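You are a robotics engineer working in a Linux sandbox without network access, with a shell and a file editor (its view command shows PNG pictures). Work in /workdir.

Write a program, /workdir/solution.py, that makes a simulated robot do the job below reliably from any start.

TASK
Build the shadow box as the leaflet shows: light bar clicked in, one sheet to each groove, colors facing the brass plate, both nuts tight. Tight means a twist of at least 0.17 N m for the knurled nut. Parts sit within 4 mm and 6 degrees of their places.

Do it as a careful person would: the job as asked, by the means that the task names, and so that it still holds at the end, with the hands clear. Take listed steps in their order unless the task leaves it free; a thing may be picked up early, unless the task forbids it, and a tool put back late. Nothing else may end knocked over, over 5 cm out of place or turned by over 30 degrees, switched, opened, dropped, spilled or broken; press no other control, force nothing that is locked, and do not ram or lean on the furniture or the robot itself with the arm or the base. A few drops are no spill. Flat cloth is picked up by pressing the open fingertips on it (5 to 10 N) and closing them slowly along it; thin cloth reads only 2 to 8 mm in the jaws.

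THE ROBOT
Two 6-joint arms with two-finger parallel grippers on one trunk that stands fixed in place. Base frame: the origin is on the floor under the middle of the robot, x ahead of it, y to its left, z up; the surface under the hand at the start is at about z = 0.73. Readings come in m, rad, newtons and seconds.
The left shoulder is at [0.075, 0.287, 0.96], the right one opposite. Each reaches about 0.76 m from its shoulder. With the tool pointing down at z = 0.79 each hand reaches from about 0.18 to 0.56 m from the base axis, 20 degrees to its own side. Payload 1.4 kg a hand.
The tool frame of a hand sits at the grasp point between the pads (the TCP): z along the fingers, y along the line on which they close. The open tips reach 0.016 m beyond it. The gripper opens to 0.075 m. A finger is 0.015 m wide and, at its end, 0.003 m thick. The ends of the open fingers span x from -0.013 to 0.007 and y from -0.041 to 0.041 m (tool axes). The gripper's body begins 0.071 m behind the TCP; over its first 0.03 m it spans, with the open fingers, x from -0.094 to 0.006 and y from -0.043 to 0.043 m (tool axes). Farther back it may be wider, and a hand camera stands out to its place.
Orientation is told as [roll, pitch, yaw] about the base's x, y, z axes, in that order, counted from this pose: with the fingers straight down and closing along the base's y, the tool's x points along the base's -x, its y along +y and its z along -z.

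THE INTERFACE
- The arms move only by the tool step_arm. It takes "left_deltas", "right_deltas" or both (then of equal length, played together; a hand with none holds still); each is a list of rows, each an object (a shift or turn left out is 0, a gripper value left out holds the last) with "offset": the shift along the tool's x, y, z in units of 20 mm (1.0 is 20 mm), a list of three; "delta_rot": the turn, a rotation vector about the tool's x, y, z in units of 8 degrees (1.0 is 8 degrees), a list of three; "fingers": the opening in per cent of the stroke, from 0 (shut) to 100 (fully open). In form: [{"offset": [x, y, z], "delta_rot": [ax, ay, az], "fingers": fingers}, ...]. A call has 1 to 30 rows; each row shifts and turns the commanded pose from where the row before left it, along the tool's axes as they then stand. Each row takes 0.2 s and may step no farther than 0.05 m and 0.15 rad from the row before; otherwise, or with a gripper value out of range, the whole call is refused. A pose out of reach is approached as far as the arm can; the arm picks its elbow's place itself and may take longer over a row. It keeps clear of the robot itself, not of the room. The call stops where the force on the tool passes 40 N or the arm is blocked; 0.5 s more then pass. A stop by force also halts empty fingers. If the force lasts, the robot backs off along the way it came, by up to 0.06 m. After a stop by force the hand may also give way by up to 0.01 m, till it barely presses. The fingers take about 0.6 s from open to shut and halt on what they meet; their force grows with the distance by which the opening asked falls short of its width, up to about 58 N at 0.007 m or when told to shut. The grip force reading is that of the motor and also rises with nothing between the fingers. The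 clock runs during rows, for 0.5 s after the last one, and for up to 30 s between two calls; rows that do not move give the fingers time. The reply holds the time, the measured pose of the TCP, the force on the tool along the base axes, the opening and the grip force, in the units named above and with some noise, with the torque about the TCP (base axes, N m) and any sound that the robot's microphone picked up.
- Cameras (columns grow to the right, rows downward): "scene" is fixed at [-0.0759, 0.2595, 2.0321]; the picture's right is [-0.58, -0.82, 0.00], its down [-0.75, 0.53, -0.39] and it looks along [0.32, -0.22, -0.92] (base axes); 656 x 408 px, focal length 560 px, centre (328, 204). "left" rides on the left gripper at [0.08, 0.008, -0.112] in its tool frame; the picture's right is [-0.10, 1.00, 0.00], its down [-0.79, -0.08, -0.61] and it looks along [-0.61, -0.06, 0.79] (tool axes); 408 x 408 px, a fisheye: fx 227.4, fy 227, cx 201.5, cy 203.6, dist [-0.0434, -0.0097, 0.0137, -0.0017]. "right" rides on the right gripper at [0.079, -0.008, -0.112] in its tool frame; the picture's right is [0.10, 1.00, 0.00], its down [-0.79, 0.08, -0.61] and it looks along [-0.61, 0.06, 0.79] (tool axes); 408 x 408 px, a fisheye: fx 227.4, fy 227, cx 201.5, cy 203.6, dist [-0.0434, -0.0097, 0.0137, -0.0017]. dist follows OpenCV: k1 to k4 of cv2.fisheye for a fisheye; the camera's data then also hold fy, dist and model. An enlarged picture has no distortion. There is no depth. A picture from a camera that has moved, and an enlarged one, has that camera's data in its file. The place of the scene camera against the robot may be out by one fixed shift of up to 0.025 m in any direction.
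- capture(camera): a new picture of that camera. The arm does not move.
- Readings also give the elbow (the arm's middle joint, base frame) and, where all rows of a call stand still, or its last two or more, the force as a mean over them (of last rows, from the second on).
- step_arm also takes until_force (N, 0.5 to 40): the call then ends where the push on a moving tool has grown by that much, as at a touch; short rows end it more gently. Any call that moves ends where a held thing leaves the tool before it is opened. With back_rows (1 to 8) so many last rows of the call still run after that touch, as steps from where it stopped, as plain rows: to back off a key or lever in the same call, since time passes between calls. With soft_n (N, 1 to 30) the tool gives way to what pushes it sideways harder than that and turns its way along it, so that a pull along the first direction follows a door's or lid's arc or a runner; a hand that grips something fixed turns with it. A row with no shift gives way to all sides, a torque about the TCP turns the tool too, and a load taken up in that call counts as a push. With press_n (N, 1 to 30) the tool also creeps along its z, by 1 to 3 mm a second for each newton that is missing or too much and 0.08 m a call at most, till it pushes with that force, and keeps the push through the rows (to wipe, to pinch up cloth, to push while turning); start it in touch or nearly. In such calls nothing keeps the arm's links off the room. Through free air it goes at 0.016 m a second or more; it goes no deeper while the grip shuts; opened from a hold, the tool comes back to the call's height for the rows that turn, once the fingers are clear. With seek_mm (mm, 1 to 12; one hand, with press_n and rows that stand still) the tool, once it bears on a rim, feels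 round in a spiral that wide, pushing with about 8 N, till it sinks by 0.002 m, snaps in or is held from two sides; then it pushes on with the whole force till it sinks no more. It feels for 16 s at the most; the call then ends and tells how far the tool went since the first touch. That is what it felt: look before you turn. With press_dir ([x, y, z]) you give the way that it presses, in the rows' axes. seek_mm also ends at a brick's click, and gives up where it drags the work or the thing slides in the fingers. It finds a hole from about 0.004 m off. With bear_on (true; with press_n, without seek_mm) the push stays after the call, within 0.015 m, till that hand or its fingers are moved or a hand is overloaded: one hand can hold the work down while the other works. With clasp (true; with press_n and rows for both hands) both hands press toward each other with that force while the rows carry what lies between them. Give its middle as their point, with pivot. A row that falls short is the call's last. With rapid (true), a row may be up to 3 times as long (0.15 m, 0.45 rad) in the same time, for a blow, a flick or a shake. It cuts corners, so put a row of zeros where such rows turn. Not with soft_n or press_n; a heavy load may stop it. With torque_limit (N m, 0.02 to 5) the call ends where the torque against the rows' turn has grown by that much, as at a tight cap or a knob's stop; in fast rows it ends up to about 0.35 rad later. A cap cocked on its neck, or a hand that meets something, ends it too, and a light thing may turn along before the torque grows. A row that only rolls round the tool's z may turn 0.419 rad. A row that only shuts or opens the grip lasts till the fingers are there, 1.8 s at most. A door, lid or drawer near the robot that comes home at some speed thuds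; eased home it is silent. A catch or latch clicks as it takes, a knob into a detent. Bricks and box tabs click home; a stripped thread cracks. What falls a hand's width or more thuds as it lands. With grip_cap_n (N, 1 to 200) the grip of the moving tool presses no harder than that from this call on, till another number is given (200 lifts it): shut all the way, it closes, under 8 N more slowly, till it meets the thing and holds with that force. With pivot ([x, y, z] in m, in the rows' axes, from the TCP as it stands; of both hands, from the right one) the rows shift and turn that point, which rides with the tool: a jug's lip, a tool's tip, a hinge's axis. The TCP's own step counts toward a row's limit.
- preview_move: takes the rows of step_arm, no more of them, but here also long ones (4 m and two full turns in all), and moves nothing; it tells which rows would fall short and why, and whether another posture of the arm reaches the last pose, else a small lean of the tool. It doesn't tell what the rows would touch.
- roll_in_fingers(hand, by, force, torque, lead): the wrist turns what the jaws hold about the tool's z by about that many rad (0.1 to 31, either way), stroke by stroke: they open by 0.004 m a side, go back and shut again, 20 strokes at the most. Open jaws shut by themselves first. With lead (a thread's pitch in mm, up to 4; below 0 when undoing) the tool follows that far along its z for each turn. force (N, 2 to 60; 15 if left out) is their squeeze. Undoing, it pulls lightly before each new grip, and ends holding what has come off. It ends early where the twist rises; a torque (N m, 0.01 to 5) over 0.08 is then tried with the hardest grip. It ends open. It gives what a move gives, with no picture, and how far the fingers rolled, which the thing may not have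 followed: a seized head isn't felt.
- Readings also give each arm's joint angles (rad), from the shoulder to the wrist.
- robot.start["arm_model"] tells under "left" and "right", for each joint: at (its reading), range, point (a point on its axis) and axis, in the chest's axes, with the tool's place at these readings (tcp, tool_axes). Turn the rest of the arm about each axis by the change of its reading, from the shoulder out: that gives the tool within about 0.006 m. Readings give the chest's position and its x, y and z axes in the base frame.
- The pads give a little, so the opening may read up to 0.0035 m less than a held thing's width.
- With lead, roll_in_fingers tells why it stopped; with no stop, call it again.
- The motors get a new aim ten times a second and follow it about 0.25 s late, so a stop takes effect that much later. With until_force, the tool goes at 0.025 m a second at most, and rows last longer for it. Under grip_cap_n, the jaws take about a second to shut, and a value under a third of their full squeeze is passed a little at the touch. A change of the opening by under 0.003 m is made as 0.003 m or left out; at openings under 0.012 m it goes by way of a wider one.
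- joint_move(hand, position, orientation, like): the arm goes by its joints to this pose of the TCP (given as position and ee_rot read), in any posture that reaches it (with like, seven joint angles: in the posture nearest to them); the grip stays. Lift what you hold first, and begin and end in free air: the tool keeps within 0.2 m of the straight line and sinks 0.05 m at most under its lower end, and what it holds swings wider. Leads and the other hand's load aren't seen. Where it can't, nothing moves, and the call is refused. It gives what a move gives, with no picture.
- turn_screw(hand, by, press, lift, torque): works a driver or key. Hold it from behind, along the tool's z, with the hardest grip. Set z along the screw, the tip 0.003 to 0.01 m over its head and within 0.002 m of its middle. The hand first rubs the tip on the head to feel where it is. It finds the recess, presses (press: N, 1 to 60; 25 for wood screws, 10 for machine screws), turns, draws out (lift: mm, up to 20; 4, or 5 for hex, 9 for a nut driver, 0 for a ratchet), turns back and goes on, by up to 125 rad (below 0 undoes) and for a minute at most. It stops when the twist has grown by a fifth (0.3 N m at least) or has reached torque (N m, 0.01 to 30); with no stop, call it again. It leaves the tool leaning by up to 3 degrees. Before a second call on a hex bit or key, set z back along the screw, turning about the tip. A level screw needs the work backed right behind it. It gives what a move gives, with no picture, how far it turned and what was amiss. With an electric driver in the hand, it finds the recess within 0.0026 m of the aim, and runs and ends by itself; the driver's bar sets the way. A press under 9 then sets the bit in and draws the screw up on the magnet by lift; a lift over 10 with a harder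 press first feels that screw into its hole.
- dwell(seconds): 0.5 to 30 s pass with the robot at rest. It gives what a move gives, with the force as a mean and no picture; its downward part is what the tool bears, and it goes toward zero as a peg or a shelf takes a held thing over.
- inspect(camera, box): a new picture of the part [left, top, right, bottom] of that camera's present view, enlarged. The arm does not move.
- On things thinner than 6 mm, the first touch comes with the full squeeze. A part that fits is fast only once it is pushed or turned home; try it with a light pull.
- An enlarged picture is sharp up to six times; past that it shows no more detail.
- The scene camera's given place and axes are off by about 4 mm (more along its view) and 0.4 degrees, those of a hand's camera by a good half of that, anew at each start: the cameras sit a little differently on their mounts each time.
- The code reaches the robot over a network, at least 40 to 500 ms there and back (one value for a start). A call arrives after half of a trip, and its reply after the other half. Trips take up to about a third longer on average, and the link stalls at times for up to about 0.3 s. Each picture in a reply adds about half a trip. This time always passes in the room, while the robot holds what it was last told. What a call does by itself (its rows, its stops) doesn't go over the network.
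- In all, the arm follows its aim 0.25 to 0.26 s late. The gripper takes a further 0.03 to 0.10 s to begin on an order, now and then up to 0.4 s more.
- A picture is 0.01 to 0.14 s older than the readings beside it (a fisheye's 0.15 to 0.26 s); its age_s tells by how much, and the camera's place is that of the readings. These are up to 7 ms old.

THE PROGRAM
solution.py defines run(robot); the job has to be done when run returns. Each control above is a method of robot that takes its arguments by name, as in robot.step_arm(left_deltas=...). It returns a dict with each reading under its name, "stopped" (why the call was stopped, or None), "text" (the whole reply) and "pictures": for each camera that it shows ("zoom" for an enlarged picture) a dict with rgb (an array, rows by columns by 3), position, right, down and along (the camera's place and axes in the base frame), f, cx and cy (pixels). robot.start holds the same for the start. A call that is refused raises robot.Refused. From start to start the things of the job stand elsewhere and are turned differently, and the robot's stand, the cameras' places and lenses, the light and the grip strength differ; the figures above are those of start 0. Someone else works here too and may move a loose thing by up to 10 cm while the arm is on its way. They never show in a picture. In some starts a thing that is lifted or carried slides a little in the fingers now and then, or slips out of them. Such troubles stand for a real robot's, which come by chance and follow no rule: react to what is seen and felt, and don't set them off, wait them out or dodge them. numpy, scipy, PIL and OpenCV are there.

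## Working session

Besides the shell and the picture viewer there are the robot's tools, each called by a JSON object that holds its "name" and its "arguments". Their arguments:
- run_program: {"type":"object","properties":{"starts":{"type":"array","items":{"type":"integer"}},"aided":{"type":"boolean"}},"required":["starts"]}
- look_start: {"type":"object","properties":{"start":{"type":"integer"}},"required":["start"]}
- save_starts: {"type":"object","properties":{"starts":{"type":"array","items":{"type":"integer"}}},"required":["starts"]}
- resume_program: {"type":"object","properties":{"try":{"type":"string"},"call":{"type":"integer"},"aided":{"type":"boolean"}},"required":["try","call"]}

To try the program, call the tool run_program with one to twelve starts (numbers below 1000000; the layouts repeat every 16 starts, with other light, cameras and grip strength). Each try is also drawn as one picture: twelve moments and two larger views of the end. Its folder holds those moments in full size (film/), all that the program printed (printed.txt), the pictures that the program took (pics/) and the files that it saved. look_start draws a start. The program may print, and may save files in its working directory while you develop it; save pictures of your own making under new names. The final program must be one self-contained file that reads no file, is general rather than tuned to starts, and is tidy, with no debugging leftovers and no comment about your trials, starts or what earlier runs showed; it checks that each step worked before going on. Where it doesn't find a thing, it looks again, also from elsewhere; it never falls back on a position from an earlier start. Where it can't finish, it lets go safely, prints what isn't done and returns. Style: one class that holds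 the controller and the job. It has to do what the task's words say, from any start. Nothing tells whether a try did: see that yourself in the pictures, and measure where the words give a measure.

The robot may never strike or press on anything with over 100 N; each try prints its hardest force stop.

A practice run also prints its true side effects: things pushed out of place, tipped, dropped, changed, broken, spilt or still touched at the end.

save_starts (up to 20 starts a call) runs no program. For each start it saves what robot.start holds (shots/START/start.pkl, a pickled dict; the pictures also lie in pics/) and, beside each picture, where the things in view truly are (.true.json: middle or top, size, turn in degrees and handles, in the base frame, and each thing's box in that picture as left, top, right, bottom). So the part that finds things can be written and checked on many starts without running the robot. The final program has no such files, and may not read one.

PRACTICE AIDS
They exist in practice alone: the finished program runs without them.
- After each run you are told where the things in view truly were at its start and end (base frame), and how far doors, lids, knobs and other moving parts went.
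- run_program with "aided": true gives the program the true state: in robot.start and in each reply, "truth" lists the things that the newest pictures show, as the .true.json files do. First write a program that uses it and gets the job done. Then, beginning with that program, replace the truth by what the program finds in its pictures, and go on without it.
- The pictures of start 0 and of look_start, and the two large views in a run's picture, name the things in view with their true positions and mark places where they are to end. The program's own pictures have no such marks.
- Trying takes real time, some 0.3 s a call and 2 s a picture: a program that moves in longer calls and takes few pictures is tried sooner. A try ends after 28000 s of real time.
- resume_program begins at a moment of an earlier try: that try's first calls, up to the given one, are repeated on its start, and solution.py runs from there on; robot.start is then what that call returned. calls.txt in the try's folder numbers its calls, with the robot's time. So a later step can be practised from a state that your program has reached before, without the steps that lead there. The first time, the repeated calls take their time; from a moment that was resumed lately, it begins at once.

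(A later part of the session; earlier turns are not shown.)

```bash
cd /workdir && cat src/g_find.py src/i_seat.py
```

```text
    # ------------------------------------------------------------ finding

    def likely_poses(self, picture, form, rest, middle, reach):
        """Poses of a resting shape within reach of a point that suit a picture, best first."""
        step, back = 1.5 * MM, inverse(self.camera(picture["hand"])[0])
        marks, courses, spots, halo = template(form, rest)
        span, rim = int(reach / step), int(np.linalg.norm(marks, axis=1).max() / step) + 8
        grid = (np.moveaxis(np.indices([2 * (span + rim) + 1] * 2), 0, -1) - span - rim) * step

        @lru_cache(maxsize=None)
        def layers(height):
            points = np.dstack([grid, np.full(grid.shape[:2], height * MM)]) + middle
            pixels = project(picture, carry(back, points))
            view, shown = pick(picture["smooth"], pixels), in_picture(picture, pixels, 4)
            colour = likeness(view, form.colour) if form.colour else 0
            return [layer * shown for layer in (*edge_fields(view), colour)]

        def mean(points, yaw, kinds=repeat(8)):
            cells = np.round(points @ turn(Z * yaw)[:2].T / step).astype(int) + rim
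            return sum(layers(round(z / MM))[kind][i:i + 2 * span:2, j:j + 2 * span:2] / len(points)
                       for (i, j), z, kind in zip(cells, points[:, 2], kinds))

        yaws = np.arange(0, 360, 4) * DEG
        scores = np.array([mean(marks, yaw, np.round((courses + yaw) / np.pi * 8).astype(int) % 8)
                           + mean(spots, yaw) - 0.6 * np.max([mean(side, yaw) for side in halo], 0)
                           for yaw in yaws])
        while True:
            k, i, j = np.unravel_index(scores.argmax(), scores.shape)
            yield spot(*middle + np.array([2 * i - span, 2 * j - span, 0]) * step, yaws[k]) @ rest
            alike = abs(np.sin(yaws - yaws[k])) * rim * step < 0.04
            scores[alike, max(i - 5, 0):i + 6, max(j - 5, 0):j + 6] = -1

    def suppose(self, hand, name, pose):
        """Enters a part where a hand's camera shows it, so that it shares that camera's error."""
        doubt = spread(7, 7, 6, 5, 5, 5) if name in self.strayed else spread(4, 4, 0.3, yaw=2.5)
        self.put(name, pose, spread(2.5, 12, 0.3, yaw=2.5) if name == "light bar" else doubt)
        camera, slopes = self.camera(hand)
        ray, flow = (pose - camera)[:3, 3], adjoint(frame(-pose[:3, 3])) @ slopes
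        mixing, index = np.eye(len(self.covariance)), self.parts[name].index
        shared = np.vstack([flow[:3] - np.outer(ray / ray[2], flow[2]), np.outer(Z, flow[5])])
        mixing[index:index + 6] += adjoint(frame(rotation=pose[:3, :3].T)) @ shared
        self.covariance = mixing @ self.covariance @ mixing.T

    def either_way(self, hand, name, pose):
        """The better fit of a part to a close-up: at this pose, or turned half round.

        A sheet's outline is the same either way, so it is tried as it is.
        The bar's lamps repeat, so the bar is tried at several places along its length.
        """
        self.suppose(hand, name, pose)
        points, fits = self.outline(name, 0.02), []
        picture, middle = self.photo(hand, points), (points.min(0) + points.max(0)) / 2
        shifts = np.arange(-20, 21, 5) * MM if name == "light bar" else [0]
        for way, shift in product([0] if name in SHEETS else (0, np.pi), shifts):
            self.suppose(hand, name, swivel(middle, Z * way) @ pose @ spot(shift))
            fits.append(self.match(picture, self.woodwork(name)))
        return max(fits, key=lambda fit: fit.evidence)

    def tell_face(self, hand, name, landing):
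        """Settles how a fallen sheet lies: its ends as before, and its colour on its front.

        A sheet that is alike on both faces is taken to have its foot toward its landing point.
        """
        picture, pose = self.photo(hand, self.outline(name)), self.where(name)
        faces = tint([SHEETS[name], PAPER if name in RACKED["left"] else SHEETS[name]])
        votes, middle = 0, SHEET.corners.mean(0)
        for side in both(1):
            colours = self.colours_at(picture, name, SHEET_BORDER * (1, side, 1))
            from_front, from_back = cdist(faces, tint(colours))
            votes += side * np.sign(from_back - from_front).sum()
        if pose[1, 0] > 0:
            pose, votes = pose @ swivel(middle, Z * np.pi), -votes
        if (votes or pose[:3, 2] @ (carry(pose, middle) - landing)) < 0:
            pose = pose @ swivel(middle, X * np.pi)
        self.suppose(hand, name, pose)
        self.see(picture, name)

    def woodwork(self, base, *but):
        """A part with the wooden parts that it bears."""
        return [base] + [name for name in self.load(base)
                         if self.parts[name].form.colour == WALNUT and name not in but]

    def ground(self, name, point):
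        """The height of the broad top that a part would stand on at a point, and whose it is."""
        tops = [(TABLE, None)]
        bearers = BASES if self.parts[name].form is SIDE else (*BASES, "lid")
        for other, form in self.things().items():
            if name not in BASES and other != name and other in bearers:
                pose, (low, high) = self.where(other), form.boxes[0]
                if outside(carry(inverse(pose), point)[:2], low[:2], high[:2]) < 0:
                    tops.append((pose[2, 3] + high[2], other))
        return max(tops, key=lambda top: top[0])

    def taken(self, points, *but):
        """Tells for each point if some other thing is there."""
        return np.any([outside(carry(inverse(self.where(name)), points), *box) < 3 * MM
                       for name, form in self.things().items() if name not in but
                       for box in form.boxes], axis=0)

    def in_berth(self, hand, name, last):
        """Tells if a lost part stands in its rack, or on a place on the box that it was over.

        A sheet in a groove has to show very clearly, as its neighbour can pass for it.
        """
        doubt = spread(5, 0.5, 0.2, 2.5, 0.1, 0.5) if name in SHEETS else spread(4, 4, 1, yaw=3)
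        for pose, bearer in self.parts[name].berths:
            self.put(name, pose, doubt, bearer)
            if bearer != "plinth" or np.linalg.norm((self.where(name) - last)[:2, 3]) < 0.04:
                picture = self.photo(hand, self.outline(name, 0.03))
                fit = self.match(picture, [name, *self.woodwork(bearer, name, "lid")])
                grooved = name in SHEETS and bearer == "plinth"
                if fit.quality > LIKELY and fit.first > 0.8 * grooved:
                    self.adopt(fit)
                    self.strayed -= {name} & SHEETS.keys()
                    self.toppled -= {name}
                    return True
        return False

    def near_guesses(self, name, last):
        """A part may have sunk straight down; a plate may lean, with its foot on its rack."""
        part, plate = self.parts[name], name not in (*BASES, *LOOSE)
        if plate and part.origin is not None and np.linalg.norm((part.origin - last)[:2, 3]) < 0.1:
            last = part.origin
        height = carry(last, part.form.corners)[:, 2].min() - self.ground(name, last[:3, 3])[0]
        return [lifted(last, -height)] + [
            lifted(last, 0.017 - height) @ spin(part.form.along * angle * DEG)
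            for angle in (-33, 33, -55, 55) if plate]

    def pick_out(self, hand, name, last, reach):
        """Searches a hand's view for a part about its last pose; returns the best fit.

        A sheet that lies flat has to show very clearly, as a tray's edges can pass for it.
        The lid or the plinth can pass for a side, so its many grooves count in its favour.
        """
        def vacant(pose):
            props = [] if name in LOOSE else TRAYS.values()
            return name in BASES or not self.taken(carry(pose, form.boxes[0].mean(0)), name, *props)

        form = self.parts[name].form
        middle = np.r_[last[:2, 3], TABLE if form is SIDE else self.ground(name, last[:3, 3])[0]]
        picture = self.photo(hand, None if name in BASES else middle + reach * COMPASS)
        guesses = zip(*[self.likely_poses(picture, form, rest, middle, reach)
                        for rest in form.rests])
        fits = []
        for rank, poses in zip(range(11), linked([self.near_guesses(name, last)], guesses)):
            for pose in poses:
                centre = carry(pose, form.boxes[0].mean(0))
                rise = (self.ground(name, centre)[0] - middle[2]) * (rank > 0)
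                if vacant(lifted(pose, rise)):
                    fit = self.either_way(hand, name, lifted(pose, rise))
                    fit.likeness -= 0.2 * (rank > 0 and name in SHEETS)
                    if form is SIDE:
                        fit.likeness += (fit.evidence - 60) / 1500 - (not vacant(fit.pose))
                    fits.append(fit)
            if any(fit.likeness > SURE + 0.1 * (name in self.strayed - SHEETS.keys())
                   for fit in fits):
                break
        return max(fits, key=lambda fit: fit.likeness, default=None)

    def hover(self, hand, point, yaw=90, back=0.03):
        """Holds a hand's camera high over a point, as near as the arm gets."""
        self.park(OTHER[hand])
        for share, height, tilt in product(np.linspace(0, 0.6, 16), (1.0, 0.96), (-8, 2)):
            axes = pointing(-yaw * DEG * HANDS[hand], tilt * DEG)
            place = np.maximum(point + back * axes[:, 0], (0.25, -1, height))
            pose = frame(place + share * (shoulder(hand) + 0.2 * X - place) * (1, 1, 0), axes)
            if self.reaches(hand, pose, 0.1):
                self.travel(hand, pose)
                self.grip(hand, 0)
                return
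        raise Setback(f"the {hand} arm does not reach there")

    def find(self, hand, name):
        """Looks down on a part's last place from several sides, ever more widely."""
        last, pose, parent = self.where(name), self.parts[name].pose, self.parts[name].parent
        views = [(50, -0.03), (20, 0.05)] if name in SHEETS else [(90, 0.03), (40, 0.03)]
        for view, reach in zip(views + [(90, 0.11), (0, 0.05)], (0.16, 0.18, 0.26, 0.26)):
            with suppress(Setback):
                self.hover(hand, last[:3, 3], *view)
            self.missing.discard(name)
            if self.in_berth(hand, name, last):
                return
            fit = self.pick_out(hand, name, last, reach)
            if fit and fit.likeness > LIKELY:
                self.adopt(fit)
                if name in SHEETS and self.where(name)[2, 2] < 0.97:
                    self.tell_face(hand, name, np.r_[last[:2, 3], TABLE])
                bearer = self.ground(name, self.outline(name).mean(0))[1]
                if bearer in TRAYS.values():
                    tilt = 2 if name in self.strayed else 0.02
                    self.attach(name, bearer, spread(1.5, 1.5, 0.3 + tilt, tilt, tilt, 1))
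                self.toppled -= {name}
                self.toppled |= {name} if self.where(name)[2, 2] < 0.97 else set()
                return
            self.put(name, pose, spread(), parent)
            self.missing.add(name)
        raise Setback(f"the {name} is not to be found")

    def find_front(self, hand, name):
        """Looks at a long side of a part, which shows which way it faces."""
        pose, form = self.where(name), self.parts[name].form
        along, (low, high) = pose[:3, :3] @ form.along, form.boxes[0]
        across, yaw = np.cross(Z, along) @ pose[:3, :3], np.arctan2(along[1], along[0]) / DEG
        spots = [(low + high) / 2 + (high - low) * (a * form.along + b * across)
                 for a in (-0.2, 0, 0.2) for b in both(0.52)]
        yaws = np.c_[fan(yaw - 90, 60), fan(yaw + 90, 60)].ravel()
        if not self.watch(hand, carry(pose, spots), yaws):
            raise Setback(f"the front of the {name} is not to be seen", name)
        if name in SHEETS:
            self.look(hand, name)
        else:
            self.adopt(self.either_way(hand, name, pose))

    def find_trays(self):
        for hand, tray in TRAYS.items():
            if tray in self.missing:
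                self.find(hand, tray)
                for name in LOOSE:
                    if name in self.missing and self.parts[name].parent == tray:
                        with suppress(Setback):
                            self.find(hand, name)

    def nearer_hand(self, name):
        """The hand that is nearer to a part, a free one first."""
        y = self.where(name)[1, 3]
        return min(HANDS, key=lambda hand: len(self.load(hand)) - HANDS[hand] * y)

    def find_plinth(self):
        if "plinth" in self.missing:
            hand = self.nearer_hand("plinth")
            self.find(hand, "plinth")
            self.find_front(hand, "plinth")
            self.park(hand)

    def calibrate(self, hand):
        """Shows a hand the plinth from two sides, which tells how its arm errs."""
        views = 0
        for yaw in (90, 20, 55, 0):
            self.hover(hand, self.where("plinth")[:3, 3], yaw)
            fits = [self.match(self.photo(hand, self.outline("plinth", margin)), ["plinth"])
                    for margin in (0.05, 0.03, 0.01)]
            fit = max(fits, key=lambda fit: fit.likeness)
            if fit.likeness > LIKELY:
                self.adopt(fit)
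            views += self.look(hand, "plinth")
            if views == 2:
                return
        raise Setback(f"the {hand} camera does not see the plinth", "plinth")

    def survey(self):
        """Finds all things, first the plinth, whose clear edges show best how the arms err."""
        for hand in HANDS:
            self.sight_fingers(hand)
            self.park(hand)
        self.find("right", "plinth")
        self.calibrate("right")
        self.calibrate("left")
        self.find_trays()
        x, y, _ = self.middle = np.mean([self.where(tray)[:3, 3] for tray in TRAYS.values()], 0)
        self.furniture += [box + (x, y, 0) for box in LEAFLET]
        self.park_both()
        self.find_front(self.nearer_hand("plinth"), "plinth")

    def begin(self, name, hand=None):
        """Finds what is missing of the things that a step needs, and parks the other hand."""
        self.find_trays()
        self.find_plinth()
        if name in self.missing:
            self.find(self.nearer_hand(name), name)
        if hand:
            self.park(OTHER[hand])

    def sort_sheets(self, hand):
        """Tells the sheets in a tray apart by their colours."""
        names, misfits = RACKED[hand], []
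        borders = np.vstack([carry(self.where(name), SHEET_BORDER) for name in names])
        self.watch(hand, borders, fan(0, 45))
        for name in names:
            picture = self.photo(hand, self.outline(name))
            self.see(picture, name)
            colours = self.colours_at(picture, name, SHEET_BORDER)
            misfits.append([-likeness(colours, SHEETS[other]).sum() for other in names])
        order = linear_sum_assignment(misfits)[1]
        self.parts.update(zip([names[k] for k in order], [self.parts[name] for name in names]))

    # ------------------------------------------------------------ setting in

    def foot(self, name):
        corners = self.parts[name].form.corners
        return corners[corners[:, 2] < MM]

    def off_place(self, name, place):
        """How far a part's foot is beside and above its place on the plinth."""
        foot = self.foot(name)
        shifts = carry(inverse(self.where("plinth") @ place) @ self.where(name), foot) - foot
        return np.linalg.norm(shifts[:, :2], axis=1).max(), shifts[:, 2].mean()

    def over(self, name, place, height=0.0):
        """The tool's pose that holds a part over its place on the plinth."""
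        return lifted(self.where("plinth") @ place, height) @ inverse(self.parts[name].pose)

    def sight(self, name, stray, views=2):
        """Measures a part against the plinth; of two cameras, the first has the better view."""
        self.loosen("plinth", spread(1, 1, yaw=0.5))
        middle = carry(self.where(name), self.foot(name)).mean(0)
        about = np.vstack([self.outline(name), middle + 0.06 * np.vstack([COMPASS, Z, -Z])])
        strays, seen = [(name, stray), ("plinth", spread(6, 6, yaw=3))], 0
        for camera in self.cameras * 2:
            if seen < min(views, len(self.cameras)):
                seen += self.look(camera, name, *self.woodwork("plinth", name), about=about,
                                  strays=strays * (camera == self.cameras[0]))
        if not seen:
            raise Setback(f"the {name} is not seen over its place", name, "plinth")

    def sight_load(self, name):
        if not self.holds(self.parts[name].parent, name):
            raise Setback(f"the {name} has slipped from the fingers", name)
        self.loosen(name, spread(0.5, 0.2, 0.5, 0.4, 0.7, 0.3))
        self.sight(name, spread(7, 0.2, 5, 0.5, 4, 3))

    def post_cameras(self, hand, name, place, yaws):
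        """Lets the other hand watch a part's foot at a place, if it can face one of the yaws."""
        foot = carry(self.where("plinth") @ place, self.foot(name))
        spots = np.vstack(np.linspace(foot, foot.mean(0), 4)[:3])
        watching = len(yaws) and self.watch(OTHER[hand], spots, yaws)
        self.cameras = [OTHER[hand], hand] if watching else [hand]

    def bring(self, hand, name, place, rim, yaws=()):
        """Carries a part over its place, and measures it there."""
        self.parts[name].berths.append((place, "plinth"))
        poses = [self.over(name, place, rim + height * MM) for height in (35, 30, 25, 20, 15)]
        self.travel(hand, self.first_reached(hand, poses, 0.06))
        self.post_cameras(hand, name, lifted(place, rim + 8 * MM), yaws)
        self.sight_load(name)

    def dab(self, hand, name, place, rim, toe):
        """Tries a part on an opening; a toe goes in first and is drawn to its end of the slot."""
        def tipped(angle, inset, depth):
            tilt = frame(toe - inset * MM * unit(toe)) @ spin(np.cross(Z, unit(toe)) * angle * DEG)
            return lifted(place, rim - depth * MM) @ tilt @ frame(-toe)

        self.glide(hand, self.over(name, tipped(2, 1.5, -3)))
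        if self.off_place(name, tipped(2, 1.5, -3))[0] < 1.8 * MM:
            moves = (2, 1.5, 3), (2, -1.5, 3.5), (1, -1.5, 4), (0, 0, 7)
            self.glide(hand, *[self.over(name, tipped(*move)) for move in moves], pace=2 * MM,
                       free=False)
        beside, above = self.off_place(name, place)
        return beside < 8 * MM and above < max(rim - 4.5 * MM, 2.5 * MM)

    def sink(self, hand, name, place, height):
        """Lowers a part to a height over its place, and tells if it has got there."""
        self.glide(hand, self.over(name, place, height), pace=6 * MM, free=False)
        return self.off_place(name, place)[1] < height + 5 * MM

    def enter(self, hand, name, place, rim, toe=0 * Z, stages=()):
        """Works a part into an opening, whose rim it meets at this height, and down by stages."""
        for attempt in range(24):
            if attempt % 3 == 0:
                self.glide(hand, self.over(name, place, rim + 8 * MM))
                self.sight_load(name)
            if self.dab(hand, name, place, rim, toe * (-1) ** (attempt // 6)):
                if all(self.sink(hand, name, place, height * MM) for height in stages):
                    return
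        raise Setback(f"the {name} does not go in")

    def press(self, hand, name, place, force):
        """Pushes a part down on its place and returns how high above it the part stays."""
        self.sink(hand, name, place, 0)
        self.play(hand, [self.arms[hand].wish] * 3, free=False, push=-force * Z)
        return self.off_place(name, place)[1]

    def stir(self, hand, name, place):
        """Lowers a part, and leads it round ever more widely while it is caught on a ledge."""
        home = self.over(name, place, -1.5 * MM)
        for radius in (0, 3, 6, 9, 12):
            circle = [spot(x * MM, y * MM) @ home for x, y, _ in ring(0, 0, 0, radius, 8) if radius]
            self.glide(hand, *circle, home, pace=6 * MM, free=False)
            if self.off_place(name, place)[1] < 2.5 * MM:
                break

    def confirm(self, name, place, aside, height):
        beside, above = self.off_place(name, place)
        if beside > aside or above > height:
            raise Setback(f"the {name} is not in its place")

    def let_go(self, hand, name, place, gap, doubt):
        self.relax(hand)
        self.put(name, place, doubt, "plinth")
        self.grip(hand, gap)
        self.unlearn(hand, WEIGHT, 0.0, 0.3)
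        self.rise(hand, 0.04)

    def see_home(self, hand, name, place, doubt):
        """Sees that a part that has left a hand stands in its place."""
        self.sight(name, spread(3, 3, 5, 1, 2, 1), views=1)
        self.confirm(name, place, 4 * MM, 2.5 * MM)
        self.put(name, place, doubt, "plinth")
        self.stand_back(OTHER[hand])

    def leave(self, hand, name, place, gap, doubt):
        self.let_go(hand, name, place, gap, doubt)
        self.see_home(hand, name, place, doubt)

    def set_down(self, hand, name, place, gap):
        """Stands a part where the other hand reaches it."""
        self.bring(hand, name, place, 0)
        self.glide(hand, self.over(name, place, 5 * MM))
        self.glide(hand, self.over(name, place, -4 * MM), pace=2 * MM, free=False)
        self.let_go(hand, name, place, gap, spread(2, 2, yaw=2))
        self.park(hand)
```

```bash
cd /workdir && cat src/j_steps.py src/k_main.py dev/t_sides.py dev/devjob.py
```

```text
    # ------------------------------------------------------------ the leaflet's steps

    def fit_bar(self):
        def plans(_):
            return [(tilt / 50 + abs(x) / 500, pinch((x, 0, 9), yaw, tilt * DEG),
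                     spot(0, 35 * MM, 22 * MM, way)) for x, yaw, tilt, way
                    in product((-20, 0, 20), (0, np.pi), (0, 10, 20), (0, np.pi))]

        name = "light bar"
        self.begin(name)
        if self.parts[name].parent == "wood tray":
            self.fetch_tray("right", 0)
        lying = [spin(-X * np.pi / 2) @ pinch((x, -9, -2.8), yaw, tilt * DEG)
                 for tilt in (0, 10) for x in both(35) for yaw in (0, np.pi)]
        hand, place = self.take(name, "right", plans, 22 * MM, 0.04, lying)
        self.bring(hand, name, place, 4.5 * MM, fan(45, 30) * HANDS[hand])
        self.clicked = False
        self.enter(hand, name, place, 4.5 * MM)
        for force in (8, 14, 20, 26, 32):
            self.press(hand, name, place, force)
            if self.clicked:
                self.let_go(hand, name, place, 14 * MM, spread(0.3, 0.3, 1))
                return self.stand_back(OTHER[hand])
        self.let_go(hand, name, lifted(place, 2 * MM), 14 * MM, spread(0.5, 0.5, 1))
        raise Setback("the light bar has not clicked")

    def take_to(self, hand, name, plans, gap, height, makeshift):
        """Gets a part into one given hand; the other may have to stand it on the box first."""
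        first, place = self.take(name, hand, plans, gap, height, makeshift)
        if first == hand:
            return place
        self.set_down(first, name, place, gap)
        return self.take(name, hand, plans, gap, height)[1]

    def fit_side(self, hand):
        def plans(taker):
            slot = spot(-78.25 * MM * side, 0, 8 * MM, np.pi / 2 * (1 - side))
            halts = [spot(x * MM * side, y * MM, 26 * MM, side * np.pi / 2)
                     for x, y in ((0, 0), (0, -30), (15, -40))]
            return [(abs(tilt) / 40 + k / 10,
                     pinch((0, 21 * HANDS[taker], 110), 90 * DEG * HANDS[taker], tilt * DEG), place)
                    for tilt in (-10, 0, 10, 20, 30)
                    for k, place in enumerate([slot] if taker == hand else halts)]

        name, side = hand + " side", HANDS[hand]
        place = self.take_to(hand, name, plans, 26 * MM, 0.05, edge_pinches(50, 107, np.pi / 2))
        self.bring(hand, name, place, 18 * MM, fan(60, 60) * side)
        self.enter(hand, name, place, 18 * MM, -50 * MM * side * Y, [4])
        for force in (4, 10, 20):
            if self.press(hand, name, place, force) < 1.5 * MM:
                break
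        self.sight_load(name)
        self.confirm(name, place, 10 * MM, 8 * MM)
        self.leave(hand, name, place, 21 * MM, spread(0.3, 0.3, 0.3, 0.1, 0.12, 0.2))

    def sort_trays(self):
        for hand, nearest in (("left", 0.345), ("right", 0)):
            self.begin(TRAYS[hand], hand)
            self.fetch_tray(hand, nearest)
            self.sort_sheets(hand)

    def fit_sheet(self, name):
        """A sheet that has slipped into its groove is left there if it is seen to be home."""
        def plans(taker):
            yaw = np.pi / 2 * (1 - HANDS[taker])
            return [(abs(x) / 500 + tilt / 200, pinch((x, 0, 100), yaw, tilt * DEG), place)
                    for x in (-30, -15, 0, 15, 30) for tilt in range(0, 41, 5)]

        place = spot(0, (3 - list(SHEETS).index(name)) * 14 * MM, 26 * MM)
        yaws, doubt = np.r_[fan(35, 30), fan(130, 15)], spread(2, 0.5, 0.5, 0.3, 0.3, 0.3)
        self.begin(name)
        grooved = self.parts[name].parent == "plinth"
        if grooved:
            with suppress(Setback):
                self.park("left")
                self.post_cameras("left", name, lifted(place, 122 * MM), yaws)
                return self.see_home("left", name, place, doubt)
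        gap = 9 * MM if grooved else 20 * MM
        hand, _ = self.take(name, "left", plans, gap, 0.122, edge_pinches(76.4, 100))
        self.bring(hand, name, place, 114 * MM, yaws * HANDS[hand])
        self.enter(hand, name, place, 114 * MM, stages=[98, 75, 1])
        self.sight_load(name)
        self.confirm(name, place, 10 * MM, 8 * MM)
        self.leave(hand, name, place, 7 * MM, doubt)

    def fit_lid(self):
        """A lid that is on the rods already is not lifted again, as it would jam on them."""
        def plans(_):
            standing = np.pi * round(heading(self.parts[name].pose) / np.pi)
            return [(abs(yaw % 180 - 90) / -300 + tilt / 30,
                     pinch((0, 0, 21), yaw * DEG, tilt * DEG), spot(z=140 * MM, yaw=way))
                    for yaw in range(0, 360, 15) for tilt in (0, 10)
                    for way in ([standing] if threaded else (0, np.pi))]

        name, threaded = "lid", self.parts["lid"].parent == "plinth"
        hand, place = self.take(name, "right", plans, 36 * MM, 0 if threaded else 0.05)
        if threaded:
            self.post_cameras(hand, name, place, fan(60, 60) * HANDS[hand])
        else:
            self.bring(hand, name, place, 27 * MM, fan(60, 60) * HANDS[hand])
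            self.enter(hand, name, place, 27 * MM, stages=[12])
        self.stir(hand, name, place)
        self.leave(hand, name, place, 34 * MM, spread(0.5, 0.5, 0.3, 0.2, 0.2, 0.3))

    def start_nut(self, hand):
        """Slips a nut over a rod, down to where the thread begins."""
        def plans(taker):
            here = heading(self.where(name))
            skew = here - heading(self.where("plinth"))
            targets = [(-99, 0)] if taker == hand else [(-35, -35), (0, -42)]
            lasts = (-45, -30, -60) if taker == hand else (60, 45, 75, 90)
            return [(0.1 * k + tilt / 20,
                     pinch((0, 0, 3 + tilt / 10), first * DEG - here, tilt * DEG),
                     spot(x * MM * side, y * MM, LID_TOP, (last * side - first) * DEG + skew))
                    for first in range(-90, 91, 15) for tilt in (0, 25)
                    for k, last in enumerate(lasts) for x, y in targets]

        name, side = NUTS[hand], HANDS[hand]
        rolled = [spot(z=7.5 * MM, yaw=a * DEG) @ spin(X * np.pi / 2) @ pinch(0 * Z, yaw * DEG)
                  for a in range(0, 360, 15) for yaw in range(0, 360, 90)]
        place = self.take_to(hand, name, plans, 35 * MM, 0.04, rolled)
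        self.bring(hand, name, place, 15 * MM)
        self.enter(hand, name, place, 15 * MM)
        if self.press(hand, name, place, 0) < 2.5 * MM:
            self.parts[name].pose = self.parts[name].pose @ spot(z=14 * MM) @ spin(X * np.pi)
            self.toppled.add(name)
            raise Setback(f"the {name} passes the thread, so it is upside down")
        self.relax(hand)
        self.put(name, lifted(place, 6 * MM), spread(0.3, 0.3, 0.6), "plinth")
        self.grip(hand, 38 * MM)

    def round_nut(self, name, yaw):
        return frame(self.where(name)[:3, 3]) @ pinch((0, 0, 4), yaw)

    def facing(self, hand):
        """The hand's turn about the upright, counted so that it does not jump within its range."""
        middle = -HANDS[hand] * 45 * DEG
        return middle + wrap(heading(self.where(hand) @ frame(rotation=DOWN)) - middle)

    def sweep(self, hand, name):
        """The hand's turns, clockwise, for the longest stroke that it can make on a nut."""
        yaws = np.arange(105, -106, -7.5) * DEG - HANDS[hand] * 45 * DEG
        fine = [self.reaches(hand, self.round_nut(name, yaw), 0.06) for yaw in yaws]
        return max(np.split(yaws, np.flatnonzero(np.diff(fine)) + 1)[not fine[0]::2], key=len)

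    def wind_back(self, hand, name, yaw):
        """Turns the open hand round a nut for a new stroke; returns its height over the lid."""
        now = self.facing(hand)
        turns = np.linspace(now, yaw, int(abs(yaw - now) / 0.135) + 2)[1:]
        self.glide(hand, *[self.round_nut(name, a) for a in turns], pace=0.05)
        self.sight_nut(hand, name)
        self.glide(hand, self.round_nut(name, yaw))
        return self.parts[name].pose[2, 3] - LID_TOP

    def sight_nut(self, hand, name):
        """Measures a nut on its rod, if it can be against the box."""
        self.loosen("plinth", spread(1.5, 1.5, yaw=1))
        self.loosen(name, spread(z=0.25))
        picture = self.photo(hand, carry(self.where(name), 5 * NUT.corners))
        if not any(self.see(picture, name, *others, strays=[("plinth", spread(6, 6, yaw=3))])
                   for others in (self.woodwork("plinth"), [])):
            raise Setback(f"the {name} is not seen on its rod", "plinth")

    def twist(self, hand, name):
        """Turns a nut on in small steps, and tells if it takes the twist that is asked for."""
        proofs = 0
        for yaw in self.facing(hand) - np.arange(1, 26) * 3 * DEG:
            pose = self.round_nut(name, yaw)
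            if proofs == 3 or not self.reaches(hand, pose, 0.02):
                break
            self.glide(hand, pose, pace=0.05, free=False, push=-BEARING * Z)
            proofs += self.reply[hand + "_torque"][2] > TIGHT + WRIST_FRICTION
        return proofs >= 2

    def stroke(self, hand, name, yaws, seating):
        """Turns a nut on; returns the angle and whether it is tight.

        While the nut seats, the hand bears down on it, which keeps the box from turning along.
        """
        self.grip(hand, 0)
        start, tight = self.facing(hand), False
        if self.holds(hand, name):
            try:
                self.play(hand, [self.arms[hand].wish] * 3, free=False, push=-BEARING * Z * seating)
                self.glide(hand, *[self.round_nut(name, yaw) for yaw in yaws], pace=0.05,
                           free=False, push=self.arms[hand].push, torque_limit=1.5 * TIGHT)
            except Setback:
                tight = seating and self.holds(hand, name) and self.twist(hand, name)
        angle = start - self.facing(hand)
        self.relax(hand)
        self.grip(hand, 38 * MM)
        self.parts[name].pose = lifted(self.parts[name].pose, -angle / (2 * np.pi) * PITCH)
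        return angle, tight

    def screw(self, hand, slack=-np.inf):
        """Turns a nut till it is tight or stands a given slack over the lid; returns the angle."""
        name, total = NUTS[hand], 0
        self.begin(name, hand)
        yaws = self.sweep(hand, name)
        if np.linalg.norm((self.where(hand) - self.round_nut(name, 0))[:3, 3]) > 8 * MM:
            self.grip(hand, 38 * MM)
            self.travel(hand, lifted(self.round_nut(name, yaws[0]), 0.025))
            self.sight_nut(hand, name)
        for _ in range(int(70 / (yaws[0] - yaws[-1]))):
            height = self.wind_back(hand, name, yaws[0])
            done = height < slack
            if not done:
                angle, done = self.stroke(hand, name, yaws, height < 3 * MM)
                total += angle
            if done:
                self.rise(hand, 0.03)
                return total
        raise Setback(f"the {name} does not come tight")

    def tighten_nuts(self):
        """Goes from nut to nut, as one may ease the other, till one is found tight as it stands."""
        for count, hand in enumerate([*HANDS] * 4):
            if self.screw(hand) < 65 * DEG and count >= 2:
                return
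        raise Setback("the nuts do not stay tight")

    # ------------------------------------------------------------ the whole job

    def steps(self):
        return [("find the parts", self.survey),
                ("turn the plinth", self.face_plinth),
                ("click in the light bar", self.fit_bar),
                ("set in the right side", partial(self.fit_side, "right")),
                ("set in the left side", partial(self.fit_side, "left")),
                ("tell the sheets apart", self.sort_trays),
                *[(f"slide in the {name}", partial(self.fit_sheet, name)) for name in SHEETS],
                ("put on the lid", self.fit_lid),
                ("start the right nut", partial(self.start_nut, "right")),
                ("run down the right nut", partial(self.screw, "right", 2 * MM)),
                ("start the left nut", partial(self.start_nut, "left")),
                ("tighten the nuts", self.tighten_nuts),
                ("put the trays back", self.return_trays)]

    def recover(self, lost):
        """Draws the hands clear after a setback, and notes what has to be looked for again."""
        for hand in HANDS:
            self.relax(hand)
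            for name in self.load(hand):
                if not self.holds(hand, name):
                    self.attach(name, None, spread())
                    lost += (name,)
            with suppress(Setback):
                self.come_clear(hand)
        for name in lost:
            parent = self.parts[name].parent
            if parent in BASES:
                self.missing.add(parent)
            if parent is None or (parent in BASES and "plinth" not in lost
                                  and name in (*LOOSE, *SHEETS, *self.strayed)):
                self.missing.add(name)
            if name not in BASES:
                self.strayed.add(name)

    def attempt(self, step):
        """Tries a step a few times, and tells if it has worked.

        A setback may have shifted the trays, so they are looked for again before the next step.
        """
        lost = None
        for count in range(5):
            try:
                if count:
                    self.recover(lost)
                step()
                self.missing.update(TRAYS.values() if count else ())
                return True
            except Setback as setback:
                print(f"Setback: {setback}.")
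                lost = setback.lost
        return False

    def give_up(self, hand):
        """Sets a load down where it was taken from, and moves the hand out of the way."""
        for name in self.load(hand):
            origin = self.parts[name].origin @ inverse(self.parts[name].pose)
            with suppress(Setback):
                self.travel(hand, lifted(origin, 0.04))
                self.glide(hand, origin, pace=4 * MM, free=False)
            self.attach(name, None, spread())
        self.grip(hand, self.arms[hand].gap + 0.012)
        self.stand_back(hand)

    def run(self):
        steps = self.steps()
        while steps and self.attempt(steps[0][1]):
            steps.pop(0)
        if steps:
            for hand in HANDS:
                self.give_up(hand)
            print("Not done: " + ", ".join(title for title, _ in steps) + ".")
        else:
            print("The shadow box is built.")


def run(robot):
    ShadowBoxJob(robot).run()

Plain = Dev
class Dev(Plain):
    def __init__(self, robot, ck=None):
        super().__init__(robot, ck)
        p = [t['centre'] for t in robot.start.get('truth', []) if 'plinth' in t['name']][0]
        r = np.random.default_rng(int(abs(p[1]) * 1e4))
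        DROPS['right side'] = [int(r.integers(1, 3)), 0, int(r.integers(1, 3))]; DROPS['left side'] = [int(r.integers(1, 3))]
        a = str(r.choice(list(SHEETS)[:3])); self.dropin = {a: 98}; say('forced', DROPS, self.dropin)
    def sink(self, hand, name, place, height):
        r = super().sink(hand, name, place, height)
        if r and abs(self.dropin.get(name, -9) * MM - height) < 1e-6:
            del self.dropin[name]; self.grip(hand, self.arms[hand].gap + .006); self.robot.dwell(seconds=1); say('   DROPPED', name)
            self.attach(name, None, spread()); self.glide(hand, lifted(self.where(hand), .002)); self.grip(hand, 0)
            raise Setback('dropped', name)
        return r
STOP = 5

import pickle, time, traceback, base64, zlib, re
LOG = open('log.txt', 'w'); REC = open('rec.pkl', 'wb')
def say(*a): print(*a, file=LOG, flush=True)
class Counted:
    fuse = None
    def __init__(self, robot, n=0): self.r = robot; self.n = n; self.start = robot.start; self.Refused = robot.Refused; self.t = 0; self.truth = []; self.known = {}; self.watch(robot.start)
    def watch(self, r):
        if not r.get('truth'): return
        self.truth = r['truth']; T = {}
        for t in r['truth']: T.setdefault(t['name'], []).append(np.r_[np.array(t['centre']) / MM, t.get('yaw', 0), t.get('tilt', 0)])
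        for n, ps in T.items():
            old = self.known.setdefault(n, [])
            for p in ps:
                if not any(np.linalg.norm((p - q)[:3]) < 6 and abs(p - q)[4] < 4 for q in old[-40:] if len(ps) > 1 or 'nut' in n or 'side' in n or q is old[-1]):
                    if old: say('   truth#%d %s %s' % (self.n, n, np.round(p).astype(int)))
                    old.append(p)
    def __getattr__(self, name):
        f = getattr(self.r, name)
        def call(**k):
            self.n += 1
            key = self.fuse and self.fuse[0] + '_deltas'
            if name == 'step_arm' and key in k and 'offset' in k[key][0]:
                rows = k[key]
                if self.fuse[1] < len(rows):
                    i, w = self.fuse[1:]; self.fuse = None; rows = rows[:i + 3][:28]; rows[min(i, len(rows) - 1)]['fingers'] = w
                    r = f(**{key: rows + [{}, {}]}); self.n += 1; r = f(**{key: [{'fingers': 0}]}); self.t = r['t']; say('   #%d DROPPED' % self.n)
                    return dict(r, text='out of reach')
                self.fuse[1] -= len(rows)
            r = f(**k); self.t = r.get('t', self.t)
            extra = [l for l in r['text'].split('\n') if l.strip() and not re.match(r'(t:|left_|right_|chest|left joints|right joints|picture|camera|head pan|stops so far)', l)]
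            if name not in ('inspect', 'capture') and extra: say('   #%d %s: %s' % (self.n, name, ' | '.join(extra)[:600]))
            self.watch(r)
            return r
        return call
class Dev(ShadowBoxJob):
    clicked = False; missing = set(); done = 0; aims = None; tag = 'start'; shots = 0
    def __init__(self, robot, ck=None):
        if ck is None: super().__init__(Counted(robot)); return
        d = pickle.loads(zlib.decompress(base64.b64decode(ck)))
        self.robot = Counted(robot, d.pop('calls')); self.__dict__.update(d); self.shots = 0
        for n, p in self.parts.items(): p.form = form_of(n); p.origin = getattr(p, 'origin', None)
        if isinstance(self.furniture, dict): self.furniture = FURNITURE + [box + (*self.middle[:2], 0) for box in LEAFLET]
        for p in self.parts.values(): p.berths = getattr(p, 'berths', [p.rack] if hasattr(p, 'rack') else [])
        for a in self.arms.values(): a.push = getattr(a, 'push', 0 * Z); a.anchor = getattr(a, 'anchor', a.read[:3, 3])
        self.note(robot.start) if 'left_position' in robot.start else None
    def check(self, tag):
        d = {k: v for k, v in self.__dict__.items() if k not in ('robot', 'parts', 'reply', 'lenses')}
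        d['parts'] = {n: SimpleNamespace(**{**vars(p), 'form': None}) for n, p in self.parts.items()}
        d['lenses'] = {n: dict(l, rgb=np.zeros(l['rgb'].shape[:2], bool)) for n, l in self.lenses.items()}
        d['calls'] = self.robot.n
        pickle.dump(d, open('ck_%d.pkl' % self.robot.n, 'wb')); say('== %s: checkpoint %d t=%.0f cpu=%.0f' % (tag, self.robot.n, self.robot.t, time.process_time()))
    def steps(self):
        def wrapped(title, step):
            def f():
                self.tag = title.split(' the ')[-1]; self.aims = None
                try: step()
                except Setback as e: say('!! %s: %s @%s' % (self.tag, e, '>'.join(l.name for l in traceback.extract_tb(e.__traceback__)[1:]))); self.peek(); raise
                self.done += 1; self.peek(False); self.check(title)
            return f
        return [(t, wrapped(t, s)) for t, s in super().steps()][self.done:STOP]
    def take_over(self, hand, name, *a):
        super().take_over(hand, name, *a)
        if DROPS.get(name): k = DROPS[name].pop(0); self.robot.fuse = k and [hand, k, (self.arms[hand].gap + .006) / .075 * 100]
    def peek(self, tell=True):
        if PEEK:
            self.robot.capture(camera='scene'); T = true_poses(self.robot.truth); out = []
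            for n in self.things().keys() - HANDS.keys():
                ps = T.get(n) or T.get(n.split()[-1])
                if ps:
                    d = min((p - self.where(n) for p in ps), key=lambda d: np.linalg.norm(d[:3, 3]))[:3, 3] / MM
                    if np.linalg.norm(d) > 14: out.append('%s %s' % (n, np.round(d)))
            if out and tell: say('   ?? model off:', *out)
    def recover(self, lost):
        self.check('before recovery %s' % (lost,)); self.aims = None
        try: super().recover(lost)
        except Setback as e: say('!! recovery: %s' % e); raise
    def develop(self, hand, picture):
        self.shots += 1
        pickle.dump(dict(number=self.shots - 1, cam=hand, pic=dict(picture, rgb=cv2.imencode('.png', picture['rgb'])[1]), tag=self.tag, r={k: v for k, v in self.reply.items() if k not in ('pictures', 'text', 'truth')}, truth=self.robot.truth, call=self.robot.n, state=self.snapshot()), REC); REC.flush()
        return dict(super().develop(hand, picture), number=self.shots - 1)
    def match(self, picture, names):
        f = super().match(picture, names); f.number = picture['number']; f.names = names; self.tried.append(f)
        pickle.dump(dict(fit=picture['number'], names=names, q=f.quality, px=f.marks.pixels if f.count else None, hits=f.marks.hits if f.count else None), REC)
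        return f
    tried = []
    def pick_out(self, hand, name, *a):
        Dev.tried = []; Dev.bests = []; r = super().pick_out(hand, name, *a); p = r.start[1][name] @ nudge(r.change[self.parts[name].index:][:6]) if r else np.eye(4)
        say(' pick[%d] %s %s %s' % (r.number if r else -1, hand, name, 'at %s %.0f' % (np.round(p[:3, 3] / MM), heading(p) / DEG) if r and r.likeness > LIKELY else 'NONE'), *['%.2f' % f.likeness for f in self.bests], 'ev %.0f' % r.evidence if r else ''); return r
    def in_berth(self, hand, name, last): Dev.tried = []; r = super().in_berth(hand, name, last); say(' pick berth %s %s %s' % (hand, name, r), *['[%d] q%.2f first %.2f n%d' % (f.number, f.quality, f.first, f.count) for f in self.tried]); return r
    bests = []
    def either_way(self, *a): f = super().either_way(*a); self.bests.append(f); return f
    def find_front(self, hand, name):
        super().find_front(hand, name); say(' front[%d] %s %s' % (self.shots - 1, name, heading(self.where(name)) // DEG), *['%.0f/%.2f' % (f.evidence, f.likeness) for f in self.tried[-2:]])
    def see(self, picture, *names, **k):
        h = picture['hand']; before = {n: inverse(self.where(h)) @ self.where(n) for n in names[:2]}; Dev.tried = []
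        r = super().see(picture, *names, **k); f = max(self.tried, key=lambda f: f.quality)
        say(' see[%d] %s q%s n%d s%.1f%s' % (picture['number'], h, '/'.join('%.2f' % f.quality for f in self.tried), f.count, f.surprise, '' if r else ' FAIL'),
            '; '.join('%s %s' % (n, show(inverse(before[n]) @ inverse(self.where(h)) @ self.where(n))) for n in before), ' '.join('%.2f/%d' % (f.marks.hits[f.marks.part == k].sum() / max(1, (f.marks.part == k).sum()), (f.marks.part == k).sum()) for k in range(len(names))) if f.count and len(names) > 1 else '')
        if self.aims and r: say('      rel', show(inverse(self.where('plinth') @ self.aims[1]) @ self.where(self.aims[0])))
        return r
    def bring(self, hand, name, place, *a): self.aims = name, place; super().bring(hand, name, place, *a)
    def off_place(self, name, place): say('   off', name, show(inverse(self.where('plinth') @ place) @ self.where(name))); return super().off_place(name, place)
    def sort_sheets(self, hand):
        super().sort_sheets(hand); say(' sorted', [(n, round(self.parts[n].pose[1, 3] / MM)) for n in RACKED[hand]])
    def stroke(self, hand, name, yaws, *a):
        r = super().stroke(hand, name, yaws, *a); say(' stroke', name, round((yaws[0] - yaws[-1]) / DEG), 'turned %.0f' % (r[0] / DEG), r[1], 'h %.1f' % (self.parts[name].pose[2, 3] / MM - 152), [(t['centre'][2], t['yaw']) for t in self.robot.truth if 'nut' in t['name'] or 'lid' in t['name']]); return r
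    def watch(self, hand, *a):
        r = super().watch(hand, *a); say(' watch', hand, r, round(heading(self.where(hand) @ frame(rotation=DOWN)) / DEG)); return r
    def grip(self, hand, gap, **k):
        g = super().grip(hand, gap, **k); say(' grip %s %.1f -> %.1f (%.0f N)' % (hand, gap / MM, g / MM, self.reply[hand + '_grip_force'])); return g
    def play(self, hand, path, *a, **k):
        try: super().play(hand, path, *a, **k)
        finally:
            arm = self.arms[hand]
            say(' move#%d %s rows %d at %s lag %s F %s Tz %.2f gap %.1f' % (self.robot.n, hand, len(path), np.round(self.where(hand)[:3, 3] / MM).astype(int), np.round(self.err(hand, self.true_tool(hand, arm.wish)[0]), 1), arm.force, self.reply[hand + '_torque'][2], arm.gap / MM))
    def snapshot(self):
        return dict(mount={h: a.mount for h, a in self.arms.items()}, cov=self.covariance.astype(np.float32), errors={h: a.errors.copy() for h, a in self.arms.items()},
            parts={n: (p.index, p.pose.copy(), p.parent) for n, p in self.parts.items()}, furniture=self.furniture, missing=set(self.missing))
    def err(self, hand, pose):
        a = self.where(hand); return np.r_[(a[:3, 3] - pose[:3, 3]) / MM, twist_of(a @ inverse(pose))[3:] / DEG]
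def P(p, yaw=0, tilt=0, lean=0): return frame(p, pointing(yaw * DEG, tilt * DEG, lean * DEG))
CK = None; STOP = None; DROPS = {}; PEEK = True
def body(j): j.run()
def run(robot):
    j = Dev(robot, CK)
    try: body(j)
    except Exception: tb = traceback.format_exc().split('\n'); say('!! ERROR', ' '.join([l.split()[-1] for l in tb if 'File' in l] + tb[-2:])); print(tb[-2]); j.check('fail')
    REC.flush(); say('end t=%.0f' % j.robot.t)
```

```bash
cd /workdir && cat src/a_math.py | sed -n 1,216p; sed -n 1,190p src/b_shapes.py | grep -n -i -A12 "SIDE\b" | head -90
```

```text
"""Builds the shadow box with two arms and their hand cameras.

The arms' readings are several degrees off, so the program keeps a model of the scene: the
shape of every part, where it stands and how each arm errs. A Kalman filter fits that model
to the edges in each picture, and every move is aimed through it.
"""
from contextlib import suppress
from functools import lru_cache, partial
from itertools import chain as linked, product, repeat
from types import SimpleNamespace

import cv2
import numpy as np
from scipy.optimize import linear_sum_assignment
from scipy.sparse.csgraph import dijkstra
from scipy.spatial import ConvexHull
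from scipy.spatial.distance import cdist
from scipy.spatial.transform import Rotation

MM = 0.001
DEG = np.pi / 180
X, Y, Z = np.eye(3)
COMPASS = np.array([X, Y, -X, -Y])


# ---------------------------------------------------------------- rigid motions

def turn(vector):
    return cv2.Rodrigues(np.asarray(vector, float))[0]


def frame(position=(0, 0, 0), rotation=None):
    pose = np.eye(4)
    pose[:3, 3] = position
    if rotation is not None:
        pose[:3, :3] = rotation
    return pose


def spot(x=0.0, y=0.0, z=0.0, yaw=0.0):
    return frame((x, y, z), turn(Z * yaw))


def spin(vector):
    return frame(rotation=turn(vector))


def inverse(pose):
    return frame(-pose[:3, :3].T @ pose[:3, 3], pose[:3, :3].T)


def carry(pose, points):
    return np.asarray(points) @ pose[:3, :3].T + pose[:3, 3]


def nudge(twist):
    return frame(twist[:3], turn(twist[3:]))


def twist_of(pose):
    return np.r_[pose[:3, 3], Rotation.from_matrix(pose[:3, :3]).as_rotvec()]


def adjoint(pose):
    """Maps a small motion in a frame's own axes to the same motion about the base origin."""
    rotation, matrix = pose[:3, :3], np.zeros((6, 6))
    matrix[:3, :3] = matrix[3:, 3:] = rotation
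    matrix[:3, 3:] = np.cross(pose[:3, 3], rotation.T).T
    return matrix


def between(first, second, share):
    step = twist_of(inverse(first) @ second)
    return first @ nudge(step * share)


def lifted(pose, height):
    return spot(z=height) @ pose


def heading(pose):
    return np.arctan2(pose[1, 0], pose[0, 0])


def wrap(angle):
    return (angle + np.pi) % (2 * np.pi) - np.pi


def fan(yaw, width):
    """Directions about a given one (all in degrees), the nearest first."""
    return yaw + np.array(sorted(range(-width, width + 1, 15), key=abs))


def unit(vectors):
    return vectors / (np.linalg.norm(vectors, axis=-1, keepdims=True) + 1e-12)


def outside(points, low, high):
    """Distance from a box, below zero within it."""
    gaps = np.maximum(low - points, points - high)
    return np.sqrt((gaps.clip(0) ** 2).sum(-1)) + gaps.max(-1).clip(None, 0)


# ---------------------------------------------------------------- the arms

HANDS = {"left": 1, "right": -1}
OTHER = {"left": "right", "right": "left"}
TIP = np.array([0.0, 0.0, 0.016])
DOWN = np.diag([-1.0, 1.0, -1.0])
SHOULDER = np.array([0.06, 0.3, 0.96])
SHOULDER_OUT, UPPER_ARM, WRIST = 0.02, 0.264, 0.074
FOREARM, ELBOW_BEND = np.hypot(0.245, 0.06), np.arctan2(0.06, 0.245)
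TCP_FROM_WRIST = np.array([0.044, 0.0, 0.1663])
JOINT_LOW = np.array([-2.583, -1.536, ELBOW_BEND + 0.15, -1.536, 0.035, -2.059])
JOINT_HIGH = np.array([3.019, 2.059, 3.054, 1.536, 3.107, 2.059])
# How far the arm reaches out round each of arm_points.
GIRTH = np.r_[0.035, np.full(15, 0.047)]
LINK_MASS = np.array([1.2, 1.0, 0.4, 0.4, 0.7])
STIFFNESS = np.array([80, 80, 80, 10, 10, 10])
FRICTION = np.array([0.004, 0.0005, 0.002, 0.0065, 0.007, 0.006])
FRICTION_PER_TORQUE = np.array([0, 0.0017, 0.0017, 0, 0, 0])


def pointing(yaw=0.0, tilt=0.0, lean=0.0):
    """Tool axes: fingers down, tilted away from the camera's side, leant, then turned."""
    return turn(Z * yaw) @ turn(X * lean) @ turn(-Y * tilt) @ DOWN


def pinch(point, *angles):
    """The tool's pose with its fingertips at a point (millimetres)."""
    return frame(np.array(point) * MM, pointing(*angles)) @ frame(-TIP)


def swivel(point, vector):
    return frame(point) @ spin(vector) @ frame(-point)


def shoulder(hand):
    return SHOULDER * [1, HANDS[hand], 1]


def chain(hand, joints):
    """A point on each joint's axis, the axes, and the tool's pose."""
    side = HANDS[hand]
    base = turn(-Z * side * joints[0])
    out, across = base[:, 0], base[:, 1]
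    fore = joints[1] + joints[2] - ELBOW_BEND
    wrist = base @ turn(Y * (joints[1:4].sum() - np.pi))
    tool = wrist @ turn(X * side * (joints[4] - np.pi / 2)) @ turn(Z * side * joints[5]) @ DOWN
    links = [shoulder(hand), SHOULDER_OUT * out,
             UPPER_ARM * (np.sin(joints[1]) * out + np.cos(joints[1]) * Z),
             FOREARM * (np.sin(fore) * out + np.cos(fore) * Z), -WRIST * wrist[:, 2], np.zeros(3)]
    points = np.cumsum(links, axis=0)
    axes = np.array([-side * Z, across, across, across, side * wrist[:, 0], -side * tool[:, 2]])
    return points, axes, frame(points[5] + tool @ TCP_FROM_WRIST, tool)


def solve(hand, pose):
    """Joint angles for a tool pose; past full stretch the elbow's angle tells by how much."""
    side = HANDS[hand]
    centre = carry(pose, -TCP_FROM_WRIST) - shoulder(hand)
    azimuth = np.arctan2(centre[1], centre[0])
    m = turn(-Z * azimuth) @ pose[:3, :3] @ DOWN
    pitch, swing = np.arctan2(m[0, 2], m[2, 2]), -np.arcsin(np.clip(m[1, 2], -1, 1))
    out = np.hypot(centre[0], centre[1]) - SHOULDER_OUT + WRIST * np.sin(pitch)
    up = centre[2] + WRIST * np.cos(pitch)
    cosine = (out ** 2 + up ** 2 - UPPER_ARM ** 2 - FOREARM ** 2) / (2 * UPPER_ARM * FOREARM)
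    elbow = np.arccos(max(cosine, -1)) if cosine <= 1 else 1 - cosine
    lift = np.arctan2(out, up) - np.arctan2(FOREARM * np.sin(elbow),
                                            UPPER_ARM + FOREARM * np.cos(elbow))
    elbow += ELBOW_BEND
    return np.array([-side * azimuth, lift, elbow, pitch + np.pi - lift - elbow,
                     side * swing + np.pi / 2, side * np.arctan2(m[1, 0], m[1, 1])])


def arm_points(hand, joints):
    """Points in the motor that stands out ahead of the wrist, and along the links to the wrist."""
    points, axes, _ = chain(hand, joints)
    motor = 0.1 * points[3] + 0.9 * points[4] + 0.055 * HANDS[hand] * axes[4]
    return np.vstack([motor, *np.linspace(points[1:4], points[2:5], 6)[1:]])


def joint_room(joints):
    """Angle left to the nearest joint limit; below zero the posture is out of reach."""
    room = np.minimum(joints - JOINT_LOW, JOINT_HIGH - joints)
    room[2] /= 2
    return room.min()


def strain(postures):
    """What it costs to take these postures: about one at a joint's limit, soon less within it."""
    return np.exp(-min(map(joint_room, postures)) / (4 * DEG))


def gravity_torques(points, axes, tool):
    centres = np.array([(points[1] + points[2]) / 2, (points[2] + points[3]) / 2, points[4],
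                        points[4], carry(tool, [-0.04, 0, -0.1])])
    masses = 9.8 * LINK_MASS * (np.arange(1, 6) >= np.arange(6)[:, None])
    moments = masses @ centres - masses.sum(1)[:, None] * points
    return axes[:, 1] * moments[:, 0] - axes[:, 0] * moments[:, 1]


def screws(hand, joints):
    """How each joint shifts and turns the tool."""
    points, axes, tool = chain(hand, joints)
    return np.c_[np.cross(axes, tool[:3, 3] - points), axes].T


def lag_terms(hand, joints, way, anchor):
    """How far joints lag their aim: by friction, the aim's offset, own weight and the load."""
    points, axes, tool = chain(hand, joints)
    torques, motions = gravity_torques(points, axes, tool), screws(hand, joints)
    friction = np.diag(way * (FRICTION + FRICTION_PER_TORQUE * abs(torques)))
    offset = np.linalg.solve(motions.T @ motions + 1e-4 * np.eye(6), motions.T)
    return np.c_[friction, offset @ adjoint(frame(anchor - tool[:3, 3])),
                 np.diag(torques / STIFFNESS)[:, 1:3], motions[2] / STIFFNESS]
166:PLINTH, SIDE, BAR, LID, NUT = plinth_shape(), side_shape(), bar_shape(), lid_shape(), nut_shape()
167-SHEET = shape(block(both(76.4), both(1.2), (0, 112)), width=2.4, fallen=(90, 80, 65, 40))
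168-# A sheet stands only where it was put, but it may fall flat across the racks.
169-SHEET.rests[0] = lifted(SHEET.rests[1], 19 * MM)
170-SHEET_BORDER = MM * np.array([(x, -1.2, z) for x in range(-70, 71, 10) for z in range(67, 108, 10)
171-                              if abs(x) == 70 or z == 107])
172-# The sheets with their colours, in the order of their grooves from the back.
173-SHEETS = {"back board": (190, 160, 55), "moon": (105, 135, 165), "fir": (75, 118, 85),
174-          "squirrel": (115, 60, 55), "cat": (172, 105, 60), "rabbit": (45, 45, 45),
175-          "front pane": PAPER}
176-TRAYS = {"left": "paper tray", "right": "wood tray"}
177-RACKED = {"left": list(SHEETS)[1:-1], "right": ["back board", "front pane"]}
178-NUTS = {"left": "left nut", "right": "right nut"}
```

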